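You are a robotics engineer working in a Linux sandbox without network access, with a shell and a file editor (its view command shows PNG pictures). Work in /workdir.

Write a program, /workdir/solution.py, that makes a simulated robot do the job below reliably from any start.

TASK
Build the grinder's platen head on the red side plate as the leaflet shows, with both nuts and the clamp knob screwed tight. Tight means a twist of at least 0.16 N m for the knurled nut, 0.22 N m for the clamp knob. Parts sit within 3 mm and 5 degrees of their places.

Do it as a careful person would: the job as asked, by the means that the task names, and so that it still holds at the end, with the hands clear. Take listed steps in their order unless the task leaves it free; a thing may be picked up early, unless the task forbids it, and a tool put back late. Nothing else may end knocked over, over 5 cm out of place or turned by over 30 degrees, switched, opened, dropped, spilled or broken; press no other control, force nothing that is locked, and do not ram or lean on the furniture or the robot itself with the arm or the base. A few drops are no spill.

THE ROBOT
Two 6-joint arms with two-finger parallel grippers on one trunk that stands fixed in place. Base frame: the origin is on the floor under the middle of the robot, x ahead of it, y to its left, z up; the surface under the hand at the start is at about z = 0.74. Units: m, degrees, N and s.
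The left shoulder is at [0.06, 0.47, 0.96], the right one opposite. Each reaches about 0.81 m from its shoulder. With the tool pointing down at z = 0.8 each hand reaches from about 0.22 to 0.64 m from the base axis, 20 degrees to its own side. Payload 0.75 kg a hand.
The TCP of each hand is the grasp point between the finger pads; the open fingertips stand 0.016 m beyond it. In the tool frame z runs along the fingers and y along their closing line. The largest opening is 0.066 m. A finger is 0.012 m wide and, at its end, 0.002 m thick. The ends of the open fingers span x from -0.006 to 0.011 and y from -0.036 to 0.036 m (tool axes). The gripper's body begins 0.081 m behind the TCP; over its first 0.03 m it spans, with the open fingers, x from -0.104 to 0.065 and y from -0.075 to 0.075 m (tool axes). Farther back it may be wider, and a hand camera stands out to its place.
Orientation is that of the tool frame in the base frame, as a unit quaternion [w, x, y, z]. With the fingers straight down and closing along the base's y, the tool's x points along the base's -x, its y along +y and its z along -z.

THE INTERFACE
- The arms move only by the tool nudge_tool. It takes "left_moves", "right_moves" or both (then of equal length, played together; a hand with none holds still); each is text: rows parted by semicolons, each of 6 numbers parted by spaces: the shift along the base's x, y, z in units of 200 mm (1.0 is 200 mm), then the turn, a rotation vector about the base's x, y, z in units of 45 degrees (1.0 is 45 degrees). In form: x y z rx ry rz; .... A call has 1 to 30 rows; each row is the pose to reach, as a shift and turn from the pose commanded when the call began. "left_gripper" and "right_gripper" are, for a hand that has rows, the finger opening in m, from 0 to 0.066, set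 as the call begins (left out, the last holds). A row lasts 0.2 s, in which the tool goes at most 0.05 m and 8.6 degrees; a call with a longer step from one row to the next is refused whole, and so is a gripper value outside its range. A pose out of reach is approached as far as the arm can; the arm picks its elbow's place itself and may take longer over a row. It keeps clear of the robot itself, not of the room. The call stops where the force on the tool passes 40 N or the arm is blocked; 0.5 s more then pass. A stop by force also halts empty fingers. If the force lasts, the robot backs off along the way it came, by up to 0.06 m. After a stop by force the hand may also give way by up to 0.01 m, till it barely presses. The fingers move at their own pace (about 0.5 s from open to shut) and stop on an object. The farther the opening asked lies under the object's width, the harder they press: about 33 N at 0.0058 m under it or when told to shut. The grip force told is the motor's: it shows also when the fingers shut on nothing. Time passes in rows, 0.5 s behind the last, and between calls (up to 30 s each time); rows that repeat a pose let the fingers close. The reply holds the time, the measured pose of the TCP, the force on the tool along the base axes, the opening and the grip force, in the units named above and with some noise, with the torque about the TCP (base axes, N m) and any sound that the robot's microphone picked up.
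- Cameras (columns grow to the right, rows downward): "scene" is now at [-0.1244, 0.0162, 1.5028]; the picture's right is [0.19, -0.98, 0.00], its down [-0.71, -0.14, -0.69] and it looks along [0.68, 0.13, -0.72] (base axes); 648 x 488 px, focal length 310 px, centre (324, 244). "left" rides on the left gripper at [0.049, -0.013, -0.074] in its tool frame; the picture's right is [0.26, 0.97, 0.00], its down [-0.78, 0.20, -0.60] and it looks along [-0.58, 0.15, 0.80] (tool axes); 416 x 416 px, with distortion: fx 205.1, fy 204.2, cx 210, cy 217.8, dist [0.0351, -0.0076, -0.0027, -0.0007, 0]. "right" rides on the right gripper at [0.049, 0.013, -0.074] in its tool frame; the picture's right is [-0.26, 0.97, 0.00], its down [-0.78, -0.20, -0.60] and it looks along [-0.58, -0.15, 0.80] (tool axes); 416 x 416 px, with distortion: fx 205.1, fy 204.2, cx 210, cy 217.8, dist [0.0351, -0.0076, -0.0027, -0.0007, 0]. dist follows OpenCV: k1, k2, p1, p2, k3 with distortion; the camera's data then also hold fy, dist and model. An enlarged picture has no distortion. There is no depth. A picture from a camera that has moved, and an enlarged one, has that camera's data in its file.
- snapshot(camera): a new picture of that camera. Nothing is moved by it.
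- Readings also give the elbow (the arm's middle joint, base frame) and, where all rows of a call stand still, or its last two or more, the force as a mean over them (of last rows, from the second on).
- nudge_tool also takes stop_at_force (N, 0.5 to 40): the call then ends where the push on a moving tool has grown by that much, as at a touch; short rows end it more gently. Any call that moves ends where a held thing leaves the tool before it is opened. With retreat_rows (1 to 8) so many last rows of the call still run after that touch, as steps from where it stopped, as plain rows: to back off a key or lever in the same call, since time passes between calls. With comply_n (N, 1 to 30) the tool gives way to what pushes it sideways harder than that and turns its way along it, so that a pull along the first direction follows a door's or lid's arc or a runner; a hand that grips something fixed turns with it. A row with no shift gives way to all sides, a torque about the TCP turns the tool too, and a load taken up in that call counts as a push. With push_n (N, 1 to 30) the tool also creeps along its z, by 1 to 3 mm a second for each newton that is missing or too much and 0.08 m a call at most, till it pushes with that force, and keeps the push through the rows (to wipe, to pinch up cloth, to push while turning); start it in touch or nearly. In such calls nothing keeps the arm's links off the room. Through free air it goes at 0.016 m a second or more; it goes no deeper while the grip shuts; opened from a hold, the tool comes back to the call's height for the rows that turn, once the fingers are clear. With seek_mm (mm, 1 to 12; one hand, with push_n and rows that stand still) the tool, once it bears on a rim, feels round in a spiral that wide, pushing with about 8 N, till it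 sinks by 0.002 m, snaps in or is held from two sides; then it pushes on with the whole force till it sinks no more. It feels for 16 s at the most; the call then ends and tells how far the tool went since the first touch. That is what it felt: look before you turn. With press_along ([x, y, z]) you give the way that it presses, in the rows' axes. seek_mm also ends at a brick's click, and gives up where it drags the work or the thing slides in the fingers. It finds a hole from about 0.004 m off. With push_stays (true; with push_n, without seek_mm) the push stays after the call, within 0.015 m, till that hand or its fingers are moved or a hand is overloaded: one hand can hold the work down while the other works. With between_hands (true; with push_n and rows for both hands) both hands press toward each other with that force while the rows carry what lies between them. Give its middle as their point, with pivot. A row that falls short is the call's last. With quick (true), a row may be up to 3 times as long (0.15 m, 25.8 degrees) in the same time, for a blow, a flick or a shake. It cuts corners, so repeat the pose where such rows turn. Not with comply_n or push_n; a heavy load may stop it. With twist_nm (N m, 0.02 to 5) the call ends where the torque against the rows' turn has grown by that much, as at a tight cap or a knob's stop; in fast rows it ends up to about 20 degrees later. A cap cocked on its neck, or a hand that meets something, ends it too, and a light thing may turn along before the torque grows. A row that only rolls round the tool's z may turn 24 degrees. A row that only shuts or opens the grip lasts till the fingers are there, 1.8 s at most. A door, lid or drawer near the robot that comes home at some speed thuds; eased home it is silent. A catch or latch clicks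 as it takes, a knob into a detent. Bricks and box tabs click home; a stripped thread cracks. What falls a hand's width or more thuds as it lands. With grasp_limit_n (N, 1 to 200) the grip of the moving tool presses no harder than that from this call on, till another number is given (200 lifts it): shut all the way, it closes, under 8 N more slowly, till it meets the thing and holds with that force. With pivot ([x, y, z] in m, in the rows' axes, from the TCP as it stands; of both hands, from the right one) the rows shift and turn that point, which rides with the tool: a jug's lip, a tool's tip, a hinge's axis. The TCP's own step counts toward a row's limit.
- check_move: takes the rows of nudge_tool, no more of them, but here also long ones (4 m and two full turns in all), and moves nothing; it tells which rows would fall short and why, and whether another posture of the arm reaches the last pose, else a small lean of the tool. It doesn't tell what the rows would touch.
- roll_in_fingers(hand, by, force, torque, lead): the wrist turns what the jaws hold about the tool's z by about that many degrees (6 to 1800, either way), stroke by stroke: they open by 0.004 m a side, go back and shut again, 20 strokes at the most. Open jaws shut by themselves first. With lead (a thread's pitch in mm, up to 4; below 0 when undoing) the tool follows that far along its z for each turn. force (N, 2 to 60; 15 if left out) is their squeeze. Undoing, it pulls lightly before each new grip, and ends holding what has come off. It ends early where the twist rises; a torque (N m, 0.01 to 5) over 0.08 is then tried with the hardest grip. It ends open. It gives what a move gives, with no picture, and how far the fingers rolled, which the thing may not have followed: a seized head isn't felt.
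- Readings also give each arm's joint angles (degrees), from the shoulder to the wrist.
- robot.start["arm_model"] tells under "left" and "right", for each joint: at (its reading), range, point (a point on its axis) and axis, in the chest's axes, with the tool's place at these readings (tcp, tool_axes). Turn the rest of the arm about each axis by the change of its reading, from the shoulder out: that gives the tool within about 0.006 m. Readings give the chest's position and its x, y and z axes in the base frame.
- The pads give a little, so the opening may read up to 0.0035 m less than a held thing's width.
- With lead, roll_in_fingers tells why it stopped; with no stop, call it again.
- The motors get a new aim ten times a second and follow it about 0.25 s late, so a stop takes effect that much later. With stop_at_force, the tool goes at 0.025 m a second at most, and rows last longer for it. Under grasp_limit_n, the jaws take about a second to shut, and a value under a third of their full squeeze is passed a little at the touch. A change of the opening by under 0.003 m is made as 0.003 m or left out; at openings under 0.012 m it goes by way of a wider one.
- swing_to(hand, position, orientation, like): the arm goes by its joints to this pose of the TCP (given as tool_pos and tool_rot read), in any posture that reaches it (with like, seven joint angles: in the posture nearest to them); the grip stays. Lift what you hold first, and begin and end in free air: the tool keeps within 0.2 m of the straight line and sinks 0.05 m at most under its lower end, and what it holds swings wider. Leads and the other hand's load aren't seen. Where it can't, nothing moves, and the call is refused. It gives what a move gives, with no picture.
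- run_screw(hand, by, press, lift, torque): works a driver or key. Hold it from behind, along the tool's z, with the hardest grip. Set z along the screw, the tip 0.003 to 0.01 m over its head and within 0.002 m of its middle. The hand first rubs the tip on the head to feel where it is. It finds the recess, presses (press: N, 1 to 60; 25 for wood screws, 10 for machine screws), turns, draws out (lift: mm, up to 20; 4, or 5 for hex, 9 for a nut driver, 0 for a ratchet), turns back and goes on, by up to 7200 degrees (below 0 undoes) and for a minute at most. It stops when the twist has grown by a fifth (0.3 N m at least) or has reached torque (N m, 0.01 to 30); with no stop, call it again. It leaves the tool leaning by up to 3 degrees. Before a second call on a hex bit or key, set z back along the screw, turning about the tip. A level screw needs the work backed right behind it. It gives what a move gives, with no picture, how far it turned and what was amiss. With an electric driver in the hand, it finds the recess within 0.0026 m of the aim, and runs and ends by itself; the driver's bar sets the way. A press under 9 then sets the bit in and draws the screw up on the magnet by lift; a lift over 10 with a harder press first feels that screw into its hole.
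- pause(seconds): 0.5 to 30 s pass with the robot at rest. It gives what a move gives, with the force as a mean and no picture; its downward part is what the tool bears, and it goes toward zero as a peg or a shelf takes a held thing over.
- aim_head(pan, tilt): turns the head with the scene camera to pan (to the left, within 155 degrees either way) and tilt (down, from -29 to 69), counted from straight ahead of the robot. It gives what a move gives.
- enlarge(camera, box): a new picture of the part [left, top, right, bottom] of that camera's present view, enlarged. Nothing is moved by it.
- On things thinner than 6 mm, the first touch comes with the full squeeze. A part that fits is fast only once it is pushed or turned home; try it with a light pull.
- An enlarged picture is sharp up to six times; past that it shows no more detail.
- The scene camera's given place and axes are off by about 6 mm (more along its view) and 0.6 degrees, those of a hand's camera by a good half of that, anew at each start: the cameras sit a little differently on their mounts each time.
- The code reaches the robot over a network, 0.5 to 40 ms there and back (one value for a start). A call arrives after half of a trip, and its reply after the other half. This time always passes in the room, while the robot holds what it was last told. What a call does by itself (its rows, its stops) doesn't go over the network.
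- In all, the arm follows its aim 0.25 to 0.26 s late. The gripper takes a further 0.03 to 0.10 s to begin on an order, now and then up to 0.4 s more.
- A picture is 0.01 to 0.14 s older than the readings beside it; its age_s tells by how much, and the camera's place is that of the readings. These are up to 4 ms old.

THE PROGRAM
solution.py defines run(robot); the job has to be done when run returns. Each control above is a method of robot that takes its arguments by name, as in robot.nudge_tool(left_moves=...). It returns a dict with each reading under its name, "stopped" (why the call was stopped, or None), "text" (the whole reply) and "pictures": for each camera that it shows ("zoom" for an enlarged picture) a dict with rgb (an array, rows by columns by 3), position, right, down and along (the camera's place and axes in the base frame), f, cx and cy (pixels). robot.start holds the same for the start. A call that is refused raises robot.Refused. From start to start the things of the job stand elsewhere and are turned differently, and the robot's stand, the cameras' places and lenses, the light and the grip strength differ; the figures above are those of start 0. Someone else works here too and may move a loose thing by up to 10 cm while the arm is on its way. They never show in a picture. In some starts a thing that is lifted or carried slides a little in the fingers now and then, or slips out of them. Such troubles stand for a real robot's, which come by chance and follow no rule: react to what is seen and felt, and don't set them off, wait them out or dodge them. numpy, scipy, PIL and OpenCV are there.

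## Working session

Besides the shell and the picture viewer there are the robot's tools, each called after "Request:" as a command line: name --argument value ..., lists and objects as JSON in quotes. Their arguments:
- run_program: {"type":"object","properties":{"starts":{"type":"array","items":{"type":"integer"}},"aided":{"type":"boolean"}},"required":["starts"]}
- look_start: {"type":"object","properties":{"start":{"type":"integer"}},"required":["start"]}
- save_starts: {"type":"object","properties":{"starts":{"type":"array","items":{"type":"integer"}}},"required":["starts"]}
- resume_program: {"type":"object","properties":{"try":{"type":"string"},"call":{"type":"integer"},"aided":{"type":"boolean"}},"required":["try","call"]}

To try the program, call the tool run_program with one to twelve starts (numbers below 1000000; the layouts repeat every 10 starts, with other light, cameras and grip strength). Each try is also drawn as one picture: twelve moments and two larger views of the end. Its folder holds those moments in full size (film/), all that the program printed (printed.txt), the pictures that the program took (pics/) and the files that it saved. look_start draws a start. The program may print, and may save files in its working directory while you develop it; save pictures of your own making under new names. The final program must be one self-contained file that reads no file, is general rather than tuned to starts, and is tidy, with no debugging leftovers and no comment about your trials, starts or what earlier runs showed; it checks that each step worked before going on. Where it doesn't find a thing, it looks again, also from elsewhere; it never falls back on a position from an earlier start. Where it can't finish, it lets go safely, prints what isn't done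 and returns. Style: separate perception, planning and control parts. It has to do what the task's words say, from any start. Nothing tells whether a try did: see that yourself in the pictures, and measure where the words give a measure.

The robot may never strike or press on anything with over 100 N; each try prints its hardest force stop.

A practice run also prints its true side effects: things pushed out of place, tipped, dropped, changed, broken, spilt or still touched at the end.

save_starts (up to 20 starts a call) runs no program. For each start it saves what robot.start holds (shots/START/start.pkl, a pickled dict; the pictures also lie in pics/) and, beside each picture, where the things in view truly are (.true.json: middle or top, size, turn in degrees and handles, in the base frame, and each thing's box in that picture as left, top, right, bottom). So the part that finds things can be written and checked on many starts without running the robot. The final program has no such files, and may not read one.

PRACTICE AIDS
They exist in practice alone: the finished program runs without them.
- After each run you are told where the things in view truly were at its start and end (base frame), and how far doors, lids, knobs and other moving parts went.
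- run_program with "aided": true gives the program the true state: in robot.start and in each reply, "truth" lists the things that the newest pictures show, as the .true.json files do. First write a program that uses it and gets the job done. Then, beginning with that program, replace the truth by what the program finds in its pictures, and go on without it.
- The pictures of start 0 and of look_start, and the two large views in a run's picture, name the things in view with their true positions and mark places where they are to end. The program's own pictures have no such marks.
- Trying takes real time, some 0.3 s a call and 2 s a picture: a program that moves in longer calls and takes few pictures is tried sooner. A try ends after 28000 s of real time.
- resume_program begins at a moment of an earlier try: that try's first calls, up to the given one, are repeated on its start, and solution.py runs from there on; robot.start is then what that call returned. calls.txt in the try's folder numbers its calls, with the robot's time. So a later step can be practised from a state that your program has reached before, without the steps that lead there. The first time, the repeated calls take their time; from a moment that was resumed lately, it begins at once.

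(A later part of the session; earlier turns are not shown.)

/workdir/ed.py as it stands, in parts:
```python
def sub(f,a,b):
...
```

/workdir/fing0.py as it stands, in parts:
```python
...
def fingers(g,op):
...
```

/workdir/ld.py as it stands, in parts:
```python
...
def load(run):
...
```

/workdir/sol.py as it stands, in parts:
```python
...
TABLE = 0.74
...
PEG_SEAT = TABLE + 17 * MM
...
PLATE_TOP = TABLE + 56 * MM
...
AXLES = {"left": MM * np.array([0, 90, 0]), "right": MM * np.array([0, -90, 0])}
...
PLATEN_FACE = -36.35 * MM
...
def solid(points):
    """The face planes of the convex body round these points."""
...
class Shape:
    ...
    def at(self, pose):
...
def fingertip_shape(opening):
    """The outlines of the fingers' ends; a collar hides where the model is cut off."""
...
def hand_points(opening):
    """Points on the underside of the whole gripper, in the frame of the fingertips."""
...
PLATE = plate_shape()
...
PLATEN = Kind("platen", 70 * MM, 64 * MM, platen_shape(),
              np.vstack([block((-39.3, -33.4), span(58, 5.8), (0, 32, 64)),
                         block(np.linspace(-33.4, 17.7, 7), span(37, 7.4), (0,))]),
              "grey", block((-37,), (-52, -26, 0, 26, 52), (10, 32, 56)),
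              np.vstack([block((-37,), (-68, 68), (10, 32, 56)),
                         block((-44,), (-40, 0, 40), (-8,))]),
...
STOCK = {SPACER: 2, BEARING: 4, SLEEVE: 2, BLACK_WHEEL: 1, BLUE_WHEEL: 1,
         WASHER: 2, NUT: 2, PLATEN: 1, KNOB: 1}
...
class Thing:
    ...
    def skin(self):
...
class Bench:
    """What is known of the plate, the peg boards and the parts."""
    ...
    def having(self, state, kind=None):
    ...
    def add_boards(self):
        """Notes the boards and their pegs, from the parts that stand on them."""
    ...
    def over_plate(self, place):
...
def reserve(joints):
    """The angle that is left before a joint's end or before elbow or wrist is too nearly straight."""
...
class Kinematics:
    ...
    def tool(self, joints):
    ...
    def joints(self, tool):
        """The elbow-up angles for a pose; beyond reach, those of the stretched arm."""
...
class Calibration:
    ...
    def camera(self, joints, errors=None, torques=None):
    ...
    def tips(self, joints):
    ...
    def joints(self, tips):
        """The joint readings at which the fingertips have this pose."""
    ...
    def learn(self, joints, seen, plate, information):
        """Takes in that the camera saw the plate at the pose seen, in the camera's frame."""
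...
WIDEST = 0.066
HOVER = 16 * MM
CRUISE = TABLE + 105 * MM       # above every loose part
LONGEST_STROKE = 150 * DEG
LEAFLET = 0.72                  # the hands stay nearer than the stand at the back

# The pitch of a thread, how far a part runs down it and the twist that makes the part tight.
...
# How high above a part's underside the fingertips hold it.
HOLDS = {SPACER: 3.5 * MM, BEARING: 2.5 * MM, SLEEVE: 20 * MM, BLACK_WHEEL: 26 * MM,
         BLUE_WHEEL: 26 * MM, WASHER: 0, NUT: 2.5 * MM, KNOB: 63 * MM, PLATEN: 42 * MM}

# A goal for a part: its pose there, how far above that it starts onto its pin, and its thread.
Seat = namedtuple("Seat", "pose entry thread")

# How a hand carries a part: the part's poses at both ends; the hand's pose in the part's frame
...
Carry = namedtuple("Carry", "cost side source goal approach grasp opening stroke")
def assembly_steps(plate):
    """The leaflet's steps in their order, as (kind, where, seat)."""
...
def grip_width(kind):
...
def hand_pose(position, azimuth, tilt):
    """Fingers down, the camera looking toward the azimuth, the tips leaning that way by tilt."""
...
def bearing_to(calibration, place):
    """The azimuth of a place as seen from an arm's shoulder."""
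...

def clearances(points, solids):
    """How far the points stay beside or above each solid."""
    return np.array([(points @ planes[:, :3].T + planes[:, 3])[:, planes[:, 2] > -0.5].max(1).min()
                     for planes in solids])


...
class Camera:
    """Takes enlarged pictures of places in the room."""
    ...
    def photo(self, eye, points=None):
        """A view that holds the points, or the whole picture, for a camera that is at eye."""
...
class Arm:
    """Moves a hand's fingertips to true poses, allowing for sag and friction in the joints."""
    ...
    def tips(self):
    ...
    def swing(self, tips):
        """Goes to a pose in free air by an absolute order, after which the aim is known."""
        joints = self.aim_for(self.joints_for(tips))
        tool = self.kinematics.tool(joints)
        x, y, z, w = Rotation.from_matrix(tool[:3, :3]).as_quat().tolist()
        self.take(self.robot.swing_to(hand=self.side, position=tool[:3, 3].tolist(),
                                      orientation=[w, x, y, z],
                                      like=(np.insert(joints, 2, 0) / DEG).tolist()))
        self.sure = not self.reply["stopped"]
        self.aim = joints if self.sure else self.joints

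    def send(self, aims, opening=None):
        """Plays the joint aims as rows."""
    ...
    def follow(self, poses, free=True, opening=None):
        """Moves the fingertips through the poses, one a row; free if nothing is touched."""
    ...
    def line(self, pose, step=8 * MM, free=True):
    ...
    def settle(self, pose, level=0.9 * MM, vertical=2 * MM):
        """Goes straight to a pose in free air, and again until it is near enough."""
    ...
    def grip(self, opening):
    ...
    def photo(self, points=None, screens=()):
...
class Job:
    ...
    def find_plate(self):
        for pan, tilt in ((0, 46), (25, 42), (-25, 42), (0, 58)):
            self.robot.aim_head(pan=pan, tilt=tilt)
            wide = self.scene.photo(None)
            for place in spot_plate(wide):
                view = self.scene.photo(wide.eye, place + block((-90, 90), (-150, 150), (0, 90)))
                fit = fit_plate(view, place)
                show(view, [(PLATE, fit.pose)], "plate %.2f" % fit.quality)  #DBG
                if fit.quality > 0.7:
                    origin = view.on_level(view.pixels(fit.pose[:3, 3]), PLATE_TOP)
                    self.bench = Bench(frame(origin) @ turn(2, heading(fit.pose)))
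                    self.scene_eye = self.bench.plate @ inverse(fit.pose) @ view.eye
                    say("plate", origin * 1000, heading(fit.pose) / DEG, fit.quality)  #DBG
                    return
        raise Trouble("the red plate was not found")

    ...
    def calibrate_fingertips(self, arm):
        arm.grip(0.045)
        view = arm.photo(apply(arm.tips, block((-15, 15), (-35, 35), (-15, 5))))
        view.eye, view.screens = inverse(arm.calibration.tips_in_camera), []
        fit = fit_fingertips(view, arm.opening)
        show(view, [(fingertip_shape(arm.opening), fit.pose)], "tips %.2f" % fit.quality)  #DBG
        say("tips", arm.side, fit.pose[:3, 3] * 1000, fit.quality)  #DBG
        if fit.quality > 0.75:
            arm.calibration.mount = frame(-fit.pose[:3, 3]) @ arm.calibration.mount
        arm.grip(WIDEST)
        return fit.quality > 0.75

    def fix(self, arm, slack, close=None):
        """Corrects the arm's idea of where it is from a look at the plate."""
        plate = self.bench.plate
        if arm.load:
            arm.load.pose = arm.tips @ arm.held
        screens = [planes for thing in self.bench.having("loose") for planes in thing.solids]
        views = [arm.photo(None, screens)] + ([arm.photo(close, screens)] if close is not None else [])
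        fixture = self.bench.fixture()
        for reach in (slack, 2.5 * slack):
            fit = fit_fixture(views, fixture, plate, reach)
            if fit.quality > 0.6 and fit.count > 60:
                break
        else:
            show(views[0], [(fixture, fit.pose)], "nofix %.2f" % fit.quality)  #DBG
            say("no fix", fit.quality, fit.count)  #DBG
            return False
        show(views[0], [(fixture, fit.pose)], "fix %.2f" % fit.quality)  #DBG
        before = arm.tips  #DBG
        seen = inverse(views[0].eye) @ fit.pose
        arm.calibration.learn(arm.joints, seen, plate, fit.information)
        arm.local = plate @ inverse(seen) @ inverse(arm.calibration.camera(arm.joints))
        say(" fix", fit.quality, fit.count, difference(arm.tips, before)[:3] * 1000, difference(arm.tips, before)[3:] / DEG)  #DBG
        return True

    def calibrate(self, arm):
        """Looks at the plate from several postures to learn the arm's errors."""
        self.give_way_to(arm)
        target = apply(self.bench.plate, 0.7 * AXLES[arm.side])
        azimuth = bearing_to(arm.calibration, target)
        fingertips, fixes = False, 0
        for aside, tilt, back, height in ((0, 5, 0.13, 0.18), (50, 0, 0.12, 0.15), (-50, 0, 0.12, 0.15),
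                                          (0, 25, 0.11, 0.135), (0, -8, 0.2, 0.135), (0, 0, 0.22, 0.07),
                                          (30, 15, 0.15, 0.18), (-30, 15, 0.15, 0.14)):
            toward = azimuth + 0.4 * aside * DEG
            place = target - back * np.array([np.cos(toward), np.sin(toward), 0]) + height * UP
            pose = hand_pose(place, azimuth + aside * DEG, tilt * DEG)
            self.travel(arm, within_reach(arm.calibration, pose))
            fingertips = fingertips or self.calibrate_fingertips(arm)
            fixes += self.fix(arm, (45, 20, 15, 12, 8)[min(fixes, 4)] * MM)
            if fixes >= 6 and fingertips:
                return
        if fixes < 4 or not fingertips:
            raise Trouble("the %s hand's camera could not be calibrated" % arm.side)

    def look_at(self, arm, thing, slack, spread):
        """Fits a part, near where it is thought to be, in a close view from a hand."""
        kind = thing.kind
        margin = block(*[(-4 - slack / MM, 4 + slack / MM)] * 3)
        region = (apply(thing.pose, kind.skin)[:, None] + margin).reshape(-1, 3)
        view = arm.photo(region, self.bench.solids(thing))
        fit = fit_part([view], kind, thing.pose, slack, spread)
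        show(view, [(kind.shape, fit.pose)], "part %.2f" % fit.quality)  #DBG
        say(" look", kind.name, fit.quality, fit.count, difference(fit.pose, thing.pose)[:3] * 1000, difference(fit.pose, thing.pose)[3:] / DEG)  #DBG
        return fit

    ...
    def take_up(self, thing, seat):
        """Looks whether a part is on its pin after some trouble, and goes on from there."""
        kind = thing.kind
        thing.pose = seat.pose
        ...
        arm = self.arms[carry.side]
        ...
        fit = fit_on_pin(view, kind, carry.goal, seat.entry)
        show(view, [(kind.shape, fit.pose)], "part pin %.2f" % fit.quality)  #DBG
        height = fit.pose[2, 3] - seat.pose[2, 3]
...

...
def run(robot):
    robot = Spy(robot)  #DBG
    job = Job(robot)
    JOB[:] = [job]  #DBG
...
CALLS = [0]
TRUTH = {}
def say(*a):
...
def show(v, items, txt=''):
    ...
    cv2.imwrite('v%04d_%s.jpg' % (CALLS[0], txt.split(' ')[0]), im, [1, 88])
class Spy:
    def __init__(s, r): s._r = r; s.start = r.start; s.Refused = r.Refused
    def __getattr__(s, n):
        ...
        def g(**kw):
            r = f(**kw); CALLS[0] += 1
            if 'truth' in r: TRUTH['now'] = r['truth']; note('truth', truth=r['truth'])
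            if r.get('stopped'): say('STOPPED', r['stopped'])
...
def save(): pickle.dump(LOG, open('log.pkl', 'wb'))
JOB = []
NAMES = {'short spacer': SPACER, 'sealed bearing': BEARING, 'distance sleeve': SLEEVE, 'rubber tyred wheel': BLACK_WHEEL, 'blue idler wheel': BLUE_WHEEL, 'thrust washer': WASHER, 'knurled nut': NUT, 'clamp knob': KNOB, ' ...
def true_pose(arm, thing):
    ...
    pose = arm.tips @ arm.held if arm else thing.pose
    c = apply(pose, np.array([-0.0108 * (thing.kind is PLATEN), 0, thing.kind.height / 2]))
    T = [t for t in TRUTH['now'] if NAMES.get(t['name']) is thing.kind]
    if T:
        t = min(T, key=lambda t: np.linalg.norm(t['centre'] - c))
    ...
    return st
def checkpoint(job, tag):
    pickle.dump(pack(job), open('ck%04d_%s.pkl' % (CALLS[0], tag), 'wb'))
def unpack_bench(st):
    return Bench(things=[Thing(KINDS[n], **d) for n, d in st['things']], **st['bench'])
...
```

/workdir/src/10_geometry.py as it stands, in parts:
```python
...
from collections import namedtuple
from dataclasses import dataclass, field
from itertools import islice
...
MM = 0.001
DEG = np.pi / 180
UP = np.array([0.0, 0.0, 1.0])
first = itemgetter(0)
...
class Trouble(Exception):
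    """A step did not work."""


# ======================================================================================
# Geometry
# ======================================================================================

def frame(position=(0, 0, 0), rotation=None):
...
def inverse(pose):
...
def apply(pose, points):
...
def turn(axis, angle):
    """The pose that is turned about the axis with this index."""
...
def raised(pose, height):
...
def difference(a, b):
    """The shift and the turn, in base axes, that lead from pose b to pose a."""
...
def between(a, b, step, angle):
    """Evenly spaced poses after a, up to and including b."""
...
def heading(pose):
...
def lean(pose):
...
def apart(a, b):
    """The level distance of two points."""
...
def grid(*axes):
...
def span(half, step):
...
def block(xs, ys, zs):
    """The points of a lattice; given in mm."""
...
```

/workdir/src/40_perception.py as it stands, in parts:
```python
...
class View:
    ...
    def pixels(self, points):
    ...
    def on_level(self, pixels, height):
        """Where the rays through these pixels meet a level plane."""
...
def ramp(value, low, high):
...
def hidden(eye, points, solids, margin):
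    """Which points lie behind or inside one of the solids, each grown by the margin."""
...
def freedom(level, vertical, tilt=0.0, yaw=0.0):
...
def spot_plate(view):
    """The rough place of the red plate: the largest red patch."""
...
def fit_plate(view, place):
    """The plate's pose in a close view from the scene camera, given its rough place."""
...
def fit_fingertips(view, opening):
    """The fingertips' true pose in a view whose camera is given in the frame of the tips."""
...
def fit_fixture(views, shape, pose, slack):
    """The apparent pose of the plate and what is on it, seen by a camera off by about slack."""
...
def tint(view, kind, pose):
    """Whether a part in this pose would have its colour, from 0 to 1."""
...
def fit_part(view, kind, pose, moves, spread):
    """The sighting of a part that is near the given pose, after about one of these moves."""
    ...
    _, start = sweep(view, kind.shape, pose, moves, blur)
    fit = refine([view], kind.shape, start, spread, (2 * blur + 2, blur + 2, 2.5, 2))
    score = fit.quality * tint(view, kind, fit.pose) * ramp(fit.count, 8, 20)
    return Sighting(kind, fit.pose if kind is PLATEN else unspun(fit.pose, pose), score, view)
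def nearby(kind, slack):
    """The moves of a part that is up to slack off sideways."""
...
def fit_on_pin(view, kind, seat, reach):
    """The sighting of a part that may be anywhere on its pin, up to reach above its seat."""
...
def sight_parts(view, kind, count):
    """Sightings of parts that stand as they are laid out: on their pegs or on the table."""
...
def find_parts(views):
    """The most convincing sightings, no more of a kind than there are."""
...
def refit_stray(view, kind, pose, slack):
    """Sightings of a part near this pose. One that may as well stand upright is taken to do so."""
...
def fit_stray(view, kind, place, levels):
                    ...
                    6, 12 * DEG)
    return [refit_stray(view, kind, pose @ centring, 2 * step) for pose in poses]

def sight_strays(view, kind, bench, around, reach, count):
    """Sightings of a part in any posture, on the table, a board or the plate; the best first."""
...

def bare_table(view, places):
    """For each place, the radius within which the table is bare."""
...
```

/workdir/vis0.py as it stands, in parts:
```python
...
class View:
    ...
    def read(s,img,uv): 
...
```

```bash
cd /workdir && cat > /tmp/e.py <<'EOF'
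from ed import sub
sub('40_perception.py','(2 * blur + 2, blur + 2, 2.5, 2))\n    score = fit.quality * tint(view, kind, fit.pose) * ramp(fit.count, 8, 20)','(2 * blur + 3, 2 * blur + 2, blur + 2, 2.5, 2))\n    score = fit.quality * tint(view, kind, fit.pose) * ramp(fit.count, 5, 15)')
sub('40_perception.py','refit_stray(view, kind, pose @ centring, 2 * step)','refit_stray(view, kind, pose @ centring, 3 * step)')
f='/workdir/src/50_planning.py'
s=open(f).read()
s=s.replace('BEARING: 2.5 * MM','BEARING: 4.3 * MM')
s=s.replace('''# A goal for a part: its pose there, how far above that it starts onto its pin, and its thread.
''','''# A goal for a part: its pose there, how far above that it starts onto its pin, and its thread.
# A spot on the table has no pin.
''')
i=s.index('def clearances'); 
s=s[:i]+'''def clearances(points, solids, margins=0.0):
    """How far the points, less their margins, stay beside or above each solid."""
    return np.array([((points @ planes[:, :3].T + planes[:, 3])[:, planes[:, 2] > -0.5].max(1) - margins).min()
                     for planes in solids])


def ring_grasp(kind, tilt):
    """The hand's pose, in a round part's frame, with the fingers at this angle to its axis."""
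    if abs(tilt) > 60 * DEG:
        return hand_pose(kind.middle + (min(kind.radius - 4 * MM, 8 * MM), 0, 0), 0, tilt)
    pad, most = min((kind.height - HOLDS[kind]) / 2, 6 * MM), kind.radius - 5.5 * MM
    return hand_pose((np.clip(pad * np.tan(tilt), -most, most), 0, HOLDS[kind] + 4 * MM * abs(np.sin(tilt))),
                     0, tilt)


class Planner:
    """Finds the least awkward way for one arm to carry one part to a seat."""

    def __init__(self, side, calibration, bench, thing):
        self.side, self.calibration, self.thing, self.misses = side, calibration, thing, bench.misses
        self.obstacles = bench.obstacles(thing)
        self.opening = min(max(grip_width(thing.kind) + 14 * MM, 32 * MM), WIDEST)
        self.points = hand_points(self.opening)
        self.margins = np.minimum(3 * MM - 0.12 * self.points[:, 2], 10 * MM)
        self.takes = {}

    def cost(self, pose, rise, ease):
        """How awkward a hand pose is, with the way up from it; ease is the reserve to aim at."""
        if pose[2, 2] > -np.cos(57 * DEG) or abs(pose[2, 1]) > 0.5:
            return np.inf
        spare = min(reserve(self.calibration.joints(raised(pose, height))) for height in (0, rise))
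        if spare < 4 * DEG:
            return np.inf
        body = apply(pose, self.points)
        cuts = -clearances(body, self.obstacles, self.margins)
        crowding = (np.maximum(cuts, 0) / (2 * MM)) ** 2 + (np.maximum(cuts - 5 * MM, 0) / (0.3 * MM)) ** 2
        overhang = max(body[:, 0].max() - max(pose[0, 3] + 0.04, 0.62), 0)
        return crowding.sum() + (max(ease - spare, 0) / (6 * DEG)) ** 2 + (overhang / 0.025) ** 2

    def take_cost(self, pose):
        again = sum(12 * np.exp(-np.sum((difference(pose, miss) / np.repeat([20 * MM, 25 * DEG], 3)) ** 2))
                    for miss in self.misses)
        return again + self.cost(pose, self.thing.skin[:, 2].max() - pose[2, 3] + 2 * HOVER, 22 * DEG)

    def put_cost(self, pose, seat):
        return self.cost(pose, seat.entry + HOVER, (36 if seat.entry else 22) * DEG)

    def turn_cost(self, pose):
        """The cost of fingers that do not close level, or not across the arm's line."""
        aside = np.angle(complex(pose[1, 1], -pose[0, 1]) / np.exp(1j * bearing_to(self.calibration, pose[:3, 3])))
        return (aside / (60 * DEG)) ** 2 + (pose[2, 1] / 0.1) ** 2

    def best_source(self, tilt):
        """The cost and the frame in which a round part is best taken."""
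        if tilt not in self.takes:
            grasp = ring_grasp(self.thing.kind, tilt)
            poses = [self.thing.pose @ end @ turn(2, roll)
                     for end in self.thing.kind.ends for roll in np.arange(0, 360, 10) * DEG]
            self.takes[tilt] = min(((self.take_cost(pose @ grasp) + self.turn_cost(pose @ grasp), pose)
                                    for pose in poses), key=first)
        return self.takes[tilt]

    def best_goal(self, grasp, seat):
        """The cost, the pose and the stroke for a round part at its seat."""
        centre = frame(apply(seat.pose, self.thing.kind.middle))
        bearing = bearing_to(self.calibration, centre[:3, 3])
        poses = [centre @ turn(2, bearing + aside) @ inverse(centre) @ seat.pose
                 for aside in span((120 if seat.entry else 170) * DEG, 10 * DEG)]
        costs = np.array([self.put_cost(pose @ grasp, seat) + self.turn_cost(pose @ grasp) for pose in poses])
        counts = range(4, int(round(LONGEST_STROKE / (10 * DEG))) + 1) if seat.thread else (0,)
        cost, last, count = min((costs[k - count:k + 1].max() + (count and (20 / count) ** 2), k, count)
                                for count in counts for k in range(count, len(costs)))
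        return cost, poses[last], count * 10 * DEG

    def ring_plans(self, seat):
        tilts, best = (0, 8, 15, 22, 29, 36, -10), np.inf
        if lean(seat.pose) > 45 * DEG:
            tilts = (90, 70, 110)
        elif self.thing.leaning:
            tilts = (0, 12, -12, 24, -24, 36, -36, 45, -45, 54, -54)
        for tilt in np.array(tilts) * DEG:
            grasp = ring_grasp(self.thing.kind, tilt)
            slant = ((np.pi - lean(seat.pose @ grasp)) / (10 * DEG)) ** 2
            take, source = self.best_source(tilt) if slant < best else (np.inf, None)
            if take + slant < best:
                put, goal, stroke = self.best_goal(grasp, seat)
                best = min(best, take + put + slant)
                yield Carry(take + put + slant, self.side, source, goal, grasp, grasp, self.opening, stroke)

    def platen_plans(self, seat):
        """The fingers pinch the platen's face; to reach farther, they may tip it as they shut."""
        pinch, source = np.array([PLATEN_FACE, 0, HOLDS[PLATEN]]), self.thing.pose
        for azimuth, tilt in grid((90, -90), (-10, 0, 10, 20, 30, 40, 48)) * DEG:
            grasp = hand_pose(pinch, azimuth, tilt)
            put = self.put_cost(seat.pose @ grasp, seat) + (tilt / (15 * DEG)) ** 2
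            for tip in np.array([0, 7, 14, 21, 28]) * DEG:
                approach = frame(pinch) @ turn(1, -tip) @ frame(-pinch) @ grasp
                cost = put + self.take_cost(source @ approach) + (tip / (5 * DEG)) ** 2
                yield Carry(cost, self.side, source, seat.pose, approach, grasp, self.opening, 0.0)

    def plan(self, seat):
        plans = self.platen_plans if self.thing.kind is PLATEN else self.ring_plans
        return min(plans(seat), key=first, default=Carry(np.inf, *[None] * 7))


def staging_seats(bench, thing):
    """Bare spots on the table to put a part down on; either hand gets at the first of them."""
    kind, spots = thing.kind, bench.free_spots
    room = spots[:, 2] - kind.radius
    for other in bench.having("loose"):
        if other is not thing:
            room = np.minimum(room, apart(spots[:, None], other.skin).min(1) - kind.radius)
    reach = np.hypot(spots[:, 0] - 0.06, np.abs(spots[:, 1]) + 0.47)
    cost = (np.maximum(50 * MM - room, 0) / (10 * MM)) ** 2 + np.minimum(np.maximum(reach - 0.53, 0) / 0.02, 5) ** 2
    for _ in range(4 if thing.leaning else 1):
        spot = np.r_[spots[cost.argmin(), :2], TABLE]
        cost[apart(spots, spot) < 0.1] = np.inf
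        yield Seat(frame(spot), 0.0, None)
        if thing.leaning:
            lying = turn(1, 90 * DEG) @ frame(-kind.middle)
            yield Seat(frame(spot + kind.radius * UP) @ lying, 0.0, None)


def choose_carry(calibrations, bench, things, seat):
    """Which of these parts goes next, how and where to: to the seat, or to a spot on the way."""
    options = []
    for thing in things:
        planners = [Planner(side, calibration, bench, thing) for side, calibration in calibrations.items()]
        if not thing.leaning:
            options += [(carry.cost, thing, carry, seat) for carry in (each.plan(seat) for each in planners)]
        others = replace(bench, things=[other for other in bench.things if other is not thing], misses=[])
        for staging in staging_seats(bench, thing):
            staged = Thing(thing.kind, staging.pose)
            onward = 25 + 100 * staged.leaning if thing.leaning else 25 + min(
                Planner(side, calibration, others, staged).plan(seat).cost for side, calibration in calibrations.items())
            if onward < min(map(first, options), default=np.inf):
                options += [(carry.cost + onward, thing, carry, staging)
                            for carry in (each.plan(staging) for each in planners)]
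    cost, thing, carry, goal = min(options, key=first)
    if cost > HOPELESS:
        raise Trouble("no hand gets at the %s" % thing.kind.name)
    return thing, carry, goal


def vantage(calibration, obstacles, target, distance, earlier):
    """The cost and the pose of a hand that points at a target and sees it, unlike earlier eyes."""
    options, points = [(np.inf, None)], hand_points(WIDEST)
    probes = target + block((-10, 10), (-10, 10), (5,))
    seen_from = [(eye - target) / np.linalg.norm(eye - target) for eye in earlier]
    for aside, tilt, back in grid(span(120, 30), (-10, 5, 20, 35, 50), (0, 40, 100)) * (DEG, DEG, MM):
        pose = hand_pose(target, bearing_to(calibration, target) + aside, tilt) @ frame(-(distance + back) * UP)
        spare = reserve(calibration.joints(pose))
        body = apply(pose, points)
        if spare > 6 * DEG and body[:, 0].max() < LEAFLET and clearances(body, obstacles).min() > 15 * MM:
            eye = (pose @ inverse(calibration.tips_in_camera))[:3, 3]
            ray = (eye - target) / np.linalg.norm(eye - target)
            cost = (20 * hidden(eye, probes, obstacles, 0).mean() + ((tilt - 15 * DEG) / (25 * DEG)) ** 2
                    + (aside / (80 * DEG)) ** 2 + (max(20 * DEG - spare, 0) / (8 * DEG)) ** 2 + back / (20 * MM)
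                    + sum(8 * np.exp(8 * (ray @ other - 1)) for other in seen_from))
            options.append((cost, pose))
    return min(options, key=first)


def within_reach(calibration, pose):
    """The pose, drawn toward the shoulder as far as is needed."""
    angle = bearing_to(calibration, pose[:3, 3])
    inward = frame(-4 * MM * np.array([np.cos(angle), np.sin(angle), 0]))
    for _ in range(40):
        if reserve(calibration.joints(pose)) > 3 * DEG:
            break
        pose = inward @ pose
    return pose


def route(calibration, obstacles, points, start, goal):
    """Hand poses that lead up from the start, over everything in the way and down to the goal."""
    def climb(pose, top):
        heights = np.linspace(0, top - pose[2, 3], int((top - pose[2, 3]) / (15 * MM)) + 2)
        return [pose] + [within_reach(calibration, raised(pose, height)) for height in heights[1:]]

    begin, end = calibration.joints(start), calibration.joints(goal)
    count = int(max(np.linalg.norm(goal[:3, 3] - start[:3, 3]) / 0.03,
                    np.abs(end - begin).max() / (6 * DEG))) + 1
    arc = [calibration.tips(begin + (end - begin) * k / count) for k in range(count + 1)]
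    hang = max(pose[2, 3] - apply(pose, points)[:, 2].min() for pose in arc)
    for floor in np.arange(CRUISE + hang, 1.08, 10 * MM):
        heights = np.maximum(np.linspace(start[2, 3], goal[2, 3], count + 1), floor)
        way = [within_reach(calibration, raised(pose, height - pose[2, 3]))
               for pose, height in zip(arc, heights)]
        steps = [pose for a, b in zip(way, way[1:]) for pose in between(a, b, 12 * MM, 6 * DEG)]
        if all(clearances(apply(pose, points), obstacles).min() > 12 * MM for pose in steps):
            break
    return climb(start, heights[0])[1:] + way + climb(goal, heights[-1])[::-1]
'''
s=s.replace('LONGEST_STROKE = 150 * DEG\n','LONGEST_STROKE = 150 * DEG\nHOPELESS = 1000                 # the cost of a plan that would run into something\n')
open(f,'w').write(s)
sub('10_geometry.py','import dataclass, field','import dataclass, field, replace')

f='60_control.py'
sub(f,'''        """Goes to a pose in free air by an absolute order, after which the aim is known."""
''','''        """Goes to a pose in free air by an absolute order, after which the aim is known."""
''')
sub(f,'''        self.take(self.robot.swing_to(hand=self.side, position=tool[:3, 3].tolist(),
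                                      orientation=[w, x, y, z],
                                      like=(np.insert(joints, 2, 0) / DEG).tolist()))
''','''        try:
            self.take(self.robot.swing_to(hand=self.side, position=tool[:3, 3].tolist(),
                                          orientation=[w, x, y, z],
                                          like=(np.insert(joints, 2, 0) / DEG).tolist()))
        except self.robot.Refused:
            return
''')
EOF
PYTHONPATH=. python3 /tmp/e.py; rm src/70_job.py
cat > src/70_cell.py <<'EOF'
# ======================================================================================
# Getting about and looking
# ======================================================================================

class Cell:
    """The robot at its bench."""

    def __init__(self, robot):
        self.robot = robot
        self.arms = {side: Arm(robot, side) for side in AXLES}
        self.scene = Camera(robot, "scene")
        self.scene_eye = None
        self.bench = None

    @staticmethod
    def parking(arm):
        return hand_pose((0.26, 0.55 * np.sign(arm.kinematics.shoulder[1]), 1.01), 0, 0)

    def park(self, but=None):
        for arm in self.arms.values():
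            if arm is not but and apart(arm.tips[:3, 3], self.parking(arm)[:3, 3]) > 0.04:
                self.travel(arm, self.parking(arm))

    def travel(self, arm, goal, opening=None):
        points = hand_points(max(arm.opening, opening or 0))
        if arm.load:
            points = np.vstack([points, apply(arm.held, arm.load.kind.skin)])
        arm.local = np.eye(4)
        if not arm.sure:
            arm.swing(within_reach(arm.calibration, raised(arm.tips, 20 * MM)))
        arm.follow(route(arm.calibration, self.bench.obstacles(arm.load), points, arm.tips, goal), opening=opening)

    def prepare(self):
        for arm in self.arms.values():
            arm.swing(self.parking(arm))
        self.find_plate()
        self.survey()
        for arm in self.arms.values():
            self.calibrate(arm)

    def find_plate(self):
        for pan, tilt in ((0, 46), (25, 42), (-25, 42), (0, 58)):
            self.robot.aim_head(pan=pan, tilt=tilt)
            wide = self.scene.photo(None)
            for place in spot_plate(wide):
                view = self.scene.photo(wide.eye, place + block((-90, 90), (-150, 150), (0, 90)))
                fit = fit_plate(view, place)
                show(view, [(PLATE, fit.pose)], "plate %.2f" % fit.quality)  #DBG
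                if fit.quality > 0.7:
                    origin = view.on_level(view.pixels(fit.pose[:3, 3]), PLATE_TOP)
                    self.bench = Bench(frame(origin) @ turn(2, heading(fit.pose)))
                    self.scene_eye = self.bench.plate @ inverse(fit.pose) @ view.eye
                    say("plate", origin * 1000, heading(fit.pose) / DEG, fit.quality)  #DBG
                    return
        raise Trouble("the red plate was not found")

    def scene_view(self, middle, half):
        view = self.scene.photo(self.scene_eye, np.r_[middle, TABLE] + grid(*zip(-np.array(half), half), (0, 0.05)))
        view.eye, view.screens = self.scene_eye, self.bench.screens()
        return view

    def scene_tiles(self):
        """Overlapping views of the whole bench, each with the place in its middle."""
        self.park()
        return [(self.scene_view(middle, (0.15, 0.18)), middle) for middle in grid((0.41, 0.64), span(0.44, 0.22))]

    def survey(self):
        """Finds the parts, their boards and the bare table with the scene camera."""
        bench = self.bench
        found = find_parts([view for view, _ in self.scene_tiles()])
        say("found", [(s.kind.name, round(float(s.score), 2), (s.pose[:2, 3] * 1000).round().astype(int).tolist()) for s in found])  #DBG
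        bench.things = [Thing(sighting.kind, sighting.pose) for sighting in found]
        bench.add_boards()
        for kind, count in STOCK.items():
            behind_plate = bench.plate @ frame((0.14, 0, TABLE - PLATE_TOP))
            bench.things += [Thing(kind, behind_plate, "lost") for _ in range(count - len(bench.having("loose", kind)))]
        places = grid(np.arange(0.28, 0.46, 0.01), span(0.36, 0.01), (TABLE,))
        bench.free_spots = np.c_[places[:, :2], bare_table(self.scene_view((0.37, 0), (0.19, 0.46)), places)]

    def calibrate_fingertips(self, arm):
        arm.grip(0.045)
        view = arm.photo(apply(arm.tips, block((-15, 15), (-35, 35), (-15, 5))))
        view.eye, view.screens = inverse(arm.calibration.tips_in_camera), []
        fit = fit_fingertips(view, arm.opening)
        show(view, [(fingertip_shape(arm.opening), fit.pose)], "tips %.2f" % fit.quality)  #DBG
        say("tips", arm.side, fit.pose[:3, 3] * 1000, fit.quality)  #DBG
        if fit.quality > 0.75:
            arm.calibration.mount = frame(-fit.pose[:3, 3]) @ arm.calibration.mount
        arm.grip(WIDEST)
        return fit.quality > 0.75

    def calibrate(self, arm):
        """Looks at the plate from several postures to learn the arm's errors."""
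        self.park(but=arm)
        target = apply(self.bench.plate, 0.7 * AXLES[arm.side])
        azimuth = bearing_to(arm.calibration, target)
        fingertips, fixes = False, 0
        for aside, tilt, back, height in ((0, 5, 0.13, 0.18), (50, 0, 0.12, 0.15), (-50, 0, 0.12, 0.15),
                                          (0, 25, 0.11, 0.135), (0, -8, 0.2, 0.135), (0, 0, 0.22, 0.07),
                                          (30, 15, 0.15, 0.18), (-30, 15, 0.15, 0.14)):
            toward = azimuth + 0.4 * aside * DEG
            place = target - back * np.array([np.cos(toward), np.sin(toward), 0]) + height * UP
            pose = hand_pose(place, azimuth + aside * DEG, tilt * DEG)
            self.travel(arm, within_reach(arm.calibration, pose))
            fingertips = fingertips or self.calibrate_fingertips(arm)
            fixes += self.fix(arm, (45, 20, 15, 12, 8)[min(fixes, 4)] * MM)
            if fixes >= 6 and fingertips:
                return
        if fixes < 4 or not fingertips:
            raise Trouble("the %s hand's camera could not be calibrated" % arm.side)

    def fix(self, arm, slack=4 * MM, close=None):
        """Corrects the arm's idea of where it is from a look at the plate."""
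        plate = self.bench.plate
        if arm.load:
            arm.load.pose = arm.tips @ arm.held
        screens = [planes for thing in self.bench.having("loose") for planes in thing.solids]
        views = [arm.photo(None, screens)] + ([arm.photo(close, screens)] if close is not None else [])
        fixture = self.bench.fixture()
        for reach in (slack, 2.5 * slack):
            fit = fit_fixture(views, fixture, plate, reach)
            if fit.quality > 0.6 and fit.count > 60:
                break
        else:
            show(views[0], [(fixture, fit.pose)], "nofix %.2f" % fit.quality)  #DBG
            say("no fix", fit.quality, fit.count)  #DBG
            return False
        show(views[0], [(fixture, fit.pose)], "fix %.2f" % fit.quality)  #DBG
        before = arm.tips  #DBG
        seen = inverse(views[0].eye) @ fit.pose
        arm.calibration.learn(arm.joints, seen, plate, fit.information)
        arm.local = plate @ inverse(seen) @ inverse(arm.calibration.camera(arm.joints))
        say(" fix", fit.quality, fit.count, difference(arm.tips, before)[:3] * 1000, difference(arm.tips, before)[3:] / DEG)  #DBG
        return True

    def look_at(self, arm, thing, slack, spread):
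        """The sighting of a part, near where it is thought to be, in a close view from a hand."""
        region = (thing.skin[:, None] + block(*[(-4 - slack / MM, 4 + slack / MM)] * 3)).reshape(-1, 3)
        view = arm.photo(region, self.bench.screens(thing))
        seen = fit_part(view, thing.kind, thing.pose, nearby(thing.kind, slack), spread)
        show(view, [(thing.kind.shape, seen.pose)], "part %.2f" % seen.score)  #DBG
        say(" look", thing.kind.name, float(seen.score), "tint", float(tint(view, thing.kind, seen.pose)), difference(seen.pose, thing.pose)[:3] * 1000, difference(seen.pose, thing.pose)[3:] / DEG)  #DBG
        return seen


def proud(kind, pose, seat):
    """How far a part's rim stands above where it should, if the part is on the seat's pin."""
    if apart(pose[:3, 3], seat.pose[:3, 3]) > 5 * MM:
        return None
    return pose[2, 3] - seat.pose[2, 3] + min(kind.radius, 16 * MM) * np.sin(lean(pose))


class Search:
    """Finds a lost part: on its pin, else with the scene camera, else with the hands' cameras."""

    def __init__(self, cell, seat):
        self.cell, self.bench, self.seat = cell, cell.bench, seat
        self.eyes = []      # where the close looks so far were taken from

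    def go_and_see(self, target, distance, earlier):
        """Points a hand at the target and returns its arm, or None if no hand gets a sight of it."""
        obstacles = self.bench.obstacles()
        _, pose, arm = min(((*vantage(arm.calibration, obstacles, target, distance, earlier), arm)
                            for arm in self.cell.arms.values()), key=first)
        if pose is None:
            return None
        self.cell.park(but=arm)
        self.cell.travel(arm, pose, WIDEST)
        earlier.append(arm.eye[:3, 3])
        return arm

    def view_of(self, target, distance, half, earlier):
        arm = self.go_and_see(target, distance, earlier)
        return arm and arm.photo(target + grid((-half, half), (-half, half), (0,)), self.bench.screens())

    def on_pin(self, thing):
        kind, seat = thing.kind, self.seat
        thing.pose = raised(seat.pose, seat.entry)
        for _ in range(2):
            arm = self.go_and_see(apply(seat.pose, kind.middle), seat.entry + 40 * MM, self.eyes)
            if arm:
                self.cell.fix(arm)
                hull = apply(seat.pose, kind.skin)
                view = arm.photo(np.vstack([hull - 8 * MM, hull + 8 * MM + seat.entry * UP]), self.bench.screens())
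                seen = fit_on_pin(view, kind, seat.pose, seat.entry)
                show(view, [(kind.shape, seen.pose)], "part pin %.2f" % seen.score)  #DBG
                say(" on pin", float(seen.score), difference(seen.pose, seat.pose)[:3] * 1000, lean(seen.pose) / DEG)  #DBG
                above = proud(kind, seen.pose, seat)
                if seen.score > 0.6 and above is not None:
                    done = above < SEATED and not seat.thread
                    thing.pose = raised(seat.pose, 0 if done else seen.pose[2, 3] - seat.pose[2, 3])
                    thing.state = "fitted" if done else "loose"
                    return True
                if seen.score < 0.3:
                    break
        return False

    def confirm(self, thing, hint):
        """Takes a close look at where the part seems to be, and another from elsewhere."""
        kind, thing.pose = thing.kind, hint
        size = np.linalg.norm(kind.skin - kind.middle, axis=1).max()
        view = self.view_of(thing.middle, 55 * MM + size / 2, size + 22 * MM, self.eyes)
        sightings = sight_strays(view, kind, self.bench, thing.middle, 30 * MM, 2)[:6] if view else []
        show_strays(view, sightings, "close")  #DBG
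        if not sightings or sightings[0].score < 0.4:
            return False
        thing.pose = sightings[0].pose
        view = self.view_of(thing.middle, 55 * MM + size / 2, size + 16 * MM, self.eyes) or view
        sightings += sight_strays(view, kind, self.bench, thing.middle, 12 * MM, 1)[:4]
        best = agreed(sightings, (sightings[0].view, view))
        show_strays(view, [best], "second")  #DBG
        thing.pose = best.pose
        true_pose(None, thing)  #DBG
        if best.score > 0.55:
            thing.state = "loose"
        return best.score > 0.55

    def hints(self, kind, last):
        """Poses where a part may be, from ever wider looks."""
        tiles = self.cell.scene_tiles()
        sightings = [sighting for view, middle in tiles
                     for sighting in sight_strays(view, kind, self.bench, middle, 0.2, 2)]
        if kind is PLATEN:
            sightings += [sighting for view, _ in tiles for sighting in sight_parts(view, kind, 2)]
        places = grid(np.arange(0.31, 0.72, 0.135), span(0.54, 0.18), (PEG_SEAT,))
        places = [np.r_[last[:2], PEG_SEAT], *sorted(places, key=lambda place: apart(place, last))]
        for place in [None] + places:
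            if place is not None:
                view = self.view_of(place, 0.14, 0.11, [])
                sightings = sight_strays(view, kind, self.bench, place, 0.14, 3) if view else []
                show_strays(view, sightings, "wide")  #DBG
            yield from distinct(sightings, last)[:2]

    def find(self, thing):
        guess = thing.pose
        near_pin = apart(thing.place, self.seat.pose[:3, 3]) < 40 * MM
        if near_pin and self.on_pin(thing):
            return
        thing.pose = guess
        for hint in islice(self.hints(thing.kind, guess[:3, 3]), 8):
            say(" hint", float(hint.score), hint.pose[:3, 3] * 1000, lean(hint.pose) / DEG)  #DBG
            if self.confirm(thing, hint.pose):
                return
            thing.pose = guess
        if not self.on_pin(thing):
            thing.pose = guess
            raise Missing("the %s is not found" % thing.kind.name)
EOF
cat > src/80_job.py <<'EOF'
# ======================================================================================
# Handling a part
# ======================================================================================

# Where the part is aimed beside its pin's axis, try by try.
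OFFSETS = MM * np.array([[0, 0, 0], [0, 0, 0], [1.3, 0, 0], [-0.65, 1.1, 0], [-0.65, -1.1, 0]])


class Handling:
    """One hand takes one part to one seat."""

    def __init__(self, cell, thing, carry, seat):
        self.cell, self.thing, self.carry, self.seat = cell, thing, carry, seat
        self.arm, self.kind = cell.arms[carry.side], thing.kind
        self.origin = None      # the hand's pose as it took the part
        self.aloft = False      # whether the part would fall if the hand let go
        self.torques = []       # the twists read while screwing

    def run(self):
        self.cell.park(but=self.arm)
        height = self.thing.place[2] - self.seat.pose[2, 3]
        if self.seat.thread and proud(self.kind, self.thing.pose, self.seat) is not None:
            self.screw(self.take_up(np.clip(height, 0, self.seat.thread.travel)))
        else:
            self.pick()
            if self.seat.thread:
                self.screw(self.enter())
            else:
                self.lower(self.enter() if self.seat.entry else self.hover(), -1.5 * MM)
                self.release()
        self.withdraw()

    def hand_at(self, height, offset=(0, 0, 0)):
        """The hand's pose that holds the part so high above its goal."""
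        return frame(offset) @ raised(self.carry.goal, height) @ inverse(self.arm.held)

    def check_grip(self):
        if not -5 * MM < self.arm.opening - grip_width(self.kind) < 3 * MM:
            raise Trouble("the %s is not held properly" % self.kind.name)

    def look_in_hand(self):
        """Measures how the part lies in the fingers."""
        arm, thing = self.arm, self.thing
        thing.pose = arm.tips @ arm.held
        self.check_grip()
        for slack, spread in ((3 * MM, freedom(2 * MM, 2 * MM, 1.5 * DEG, 2 * DEG)),
                              (8 * MM, freedom(5 * MM, 5 * MM, 6 * DEG, 6 * DEG))):
            seen = self.cell.look_at(arm, thing, slack, spread)
            if seen.score > 0.55:
                thing.pose, arm.held = seen.pose, inverse(arm.tips) @ seen.pose
                true_pose(arm, thing)  #DBG
                return
        raise Trouble("the %s is not seen in the fingers" % self.kind.name)

    def look_at_seat(self, height):
        """How far the part's rim stands above its seat, which is expected to be by height."""
        self.thing.pose = raised(self.carry.goal, height)
        for doubt in (self.kind.mass > 0, True):
            if doubt:
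                self.cell.fix(self.arm)
            seen = self.cell.look_at(self.arm, self.thing, 3 * MM, freedom(2 * MM, 4 * MM, 2 * DEG, 0))
            true_pose(None, self.thing)  #DBG
            above = proud(self.kind, seen.pose, self.seat) if seen.score > 0.55 else None
            if above is not None and abs(above - height) < 2 * MM:
                break
        if above is None:
            raise Trouble("the %s is not seen at its seat" % self.kind.name)
        return above

    def pick(self):
        arm, thing, carry, kind = self.arm, self.thing, self.carry, self.kind
        thing.pose = carry.source
        self.origin = thing.pose @ carry.approach
        rise = thing.skin[:, 2].max() - self.origin[2, 3]
        self.cell.travel(arm, raised(self.origin, rise + 2 * HOVER), carry.opening)
        for slack, height in ((12 * MM, 8 * MM), (3 * MM, 4 * MM)):
            seen = self.cell.look_at(arm, thing, slack, freedom(5 * MM, 3 * MM, 3 * DEG * thing.leaning, 6 * DEG))
            if seen.score < 0.55:
                raise Trouble("the %s is not where it was" % kind.name)
            thing.pose, self.origin = seen.pose, seen.pose @ carry.approach
            arm.settle(raised(self.origin, rise + height), 1.2 * MM, 3 * MM)
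        arm.line(self.origin)
        there = arm.settle(self.origin, 1.3 * MM, max(1.0 * MM, kind.height / 20))
        say(" at grasp", difference(arm.tips, self.origin)[:3] * 1000)  #DBG
        if not there:
            raise Trouble("the fingers did not get round the %s" % kind.name)
        arm.grip(0.0)
        say(" gripped", arm.opening * 1000, arm.reply[arm.side + "_gripper_force"], difference(arm.tips, self.origin)[:3] * 1000)  #DBG
        arm.load, arm.held = thing, inverse(arm.tips) @ self.origin @ inverse(carry.grasp)
        self.check_grip()
        arm.burden, self.aloft = kind.mass, True
        arm.line(raised(arm.tips, 25 * MM), 5 * MM, free=False)
        self.look_in_hand()

    def release(self):
        arm = self.arm
        if arm.burden:
            arm.burden = 0.0
            arm.line(arm.tips, free=False)
        self.thing.pose = arm.tips @ arm.held
        arm.grip(self.carry.opening)
        arm.load, self.aloft = None, False

    def lower(self, start, end, offset=(0, 0, 0)):
        """Lowers the part to a height over its goal, unless it binds; returns where it got to."""
        for height in np.linspace(start, end, int(np.ceil((start - end) / (13 * MM))) + 1)[1:]:
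            target = self.hand_at(height, offset)
            self.arm.line(target, 3 * MM, free=False)
            miss = difference(self.arm.tips, target)
            say("  lower", height * 1000, miss[:3] * 1000, self.arm.opening * 1000)  #DBG
            if miss[2] > 6 * MM or np.linalg.norm(miss[:2]) > 4 * MM:
                break
        return height + miss[2]

    def hover(self):
        """Brings the part over a spot on the table; returns its height then."""
        self.cell.travel(self.arm, self.hand_at(HOVER))
        self.look_in_hand()
        self.arm.settle(self.hand_at(6 * MM), 3 * MM, 3 * MM)
        return 6 * MM

    def enter(self):
        """Brings the part over its pin and starts it onto that; returns its height then."""
        arm, seat = self.arm, self.seat
        self.cell.travel(arm, self.hand_at(seat.entry + HOVER))
        for offset in OFFSETS:
            self.cell.fix(arm, close=apply(seat.pose, block((-35, 35), (-35, 35), (-10, seat.entry / MM))))
            self.look_in_hand()
            above = seat.entry + 4 * MM
            arm.settle(self.hand_at(above, offset))
            say(" at entry", difference(arm.tips, self.hand_at(above, offset))[:3] * 1000)  #DBG
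            true_pose(arm, arm.load)  #DBG
            if seat.thread:
                self.lower(above, seat.thread.travel - 3.5 * MM, offset)
                height = self.catch(seat.thread.travel, offset)
            else:
                height = self.lower(above, seat.entry - 9 * MM, offset)
            if height < (seat.thread.travel if seat.thread else seat.entry - 4 * MM):
                self.aloft = False
                return height
            arm.line(self.hand_at(seat.entry + HOVER), 5 * MM)
        raise Trouble("the %s does not go on" % self.kind.name)

    def withdraw(self):
        """Lifts the open hand off a part that it has put down, and checks the part's seat."""
        arm, thing = self.arm, self.thing
        thing.pose = self.carry.goal
        top = max(thing.skin[:, 2].max(), thing.place[2] + self.seat.entry)
        arm.line(raised(arm.tips, top + HOVER - arm.tips[2, 3]), 10 * MM)
        if self.seat.entry:
            if self.look_at_seat(0.0) > SEATED:
                raise Trouble("the %s is not seated" % self.kind.name)
            thing.state = "fitted"

    def break_off(self):
        """After trouble: takes a held part back to where it came from, lets go and lifts the hand."""
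        arm, thing = self.arm, self.thing
        if arm.load:
            arm.grip(0.0)
            if arm.opening < 2 * MM:
                arm.burden = 0.0
            elif self.aloft and self.origin is not None:
                if apart(arm.tips[:3, 3], self.origin[:3, 3]) > 10 * MM:
                    self.cell.travel(arm, raised(self.origin, 25 * MM))
                arm.settle(raised(self.origin, 16 * MM))
                arm.line(raised(self.origin, 1 * MM), 4 * MM, free=False)
            self.release()
        if self.origin is not None:
            self.cell.bench.misses.append(self.origin)
        if thing.state == "loose":
            level = PLATE_TOP if self.cell.bench.over_plate(thing.middle) else PEG_SEAT
            thing.pose, thing.state = frame((*thing.place[:2], level)) @ turn(2, heading(thing.pose)), "lost"
        if arm.tips[2, 3] < 0.92:
            arm.follow([within_reach(arm.calibration, pose)
                        for pose in between(arm.tips, raised(arm.tips, 0.92 - arm.tips[2, 3]), 12 * MM, DEG)])

    # ---- screwing -----------------------------------------------------------------------

    def regrip(self, height):
        arm = self.arm
        arm.settle(raised(self.carry.goal, height) @ self.carry.grasp, 1.5 * MM, 2.5 * MM)
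        arm.grip(0.0)
        arm.load, arm.held = self.thing, inverse(self.carry.grasp)
        self.check_grip()

    def stroke(self, pose, angle, piece, limit):
        """Turns the held part clockwise from a pose, piece by piece, until the twist passes the limit.

        Returns the angle that was turned and the greatest twist beyond that of free running.
        """
        arm, pieces, twisting = self.arm, int(np.ceil(angle / piece)), 0.0
        for angles in np.linspace(0, angle, pieces * int(piece / (6 * DEG)) + 1)[1:].reshape(pieces, -1):
            arm.follow([pose @ turn(2, -turned) @ inverse(arm.held) for turned in angles], free=False)
            self.torques.append(arm.reply[arm.side + "_ft_torque"][2])
            twisting = max(twisting, self.torques[-1] - min(np.median(self.torques), 0.12))
            if twisting > limit:
                break
        return angles[-1], twisting

    def wind_back(self, height, angle):
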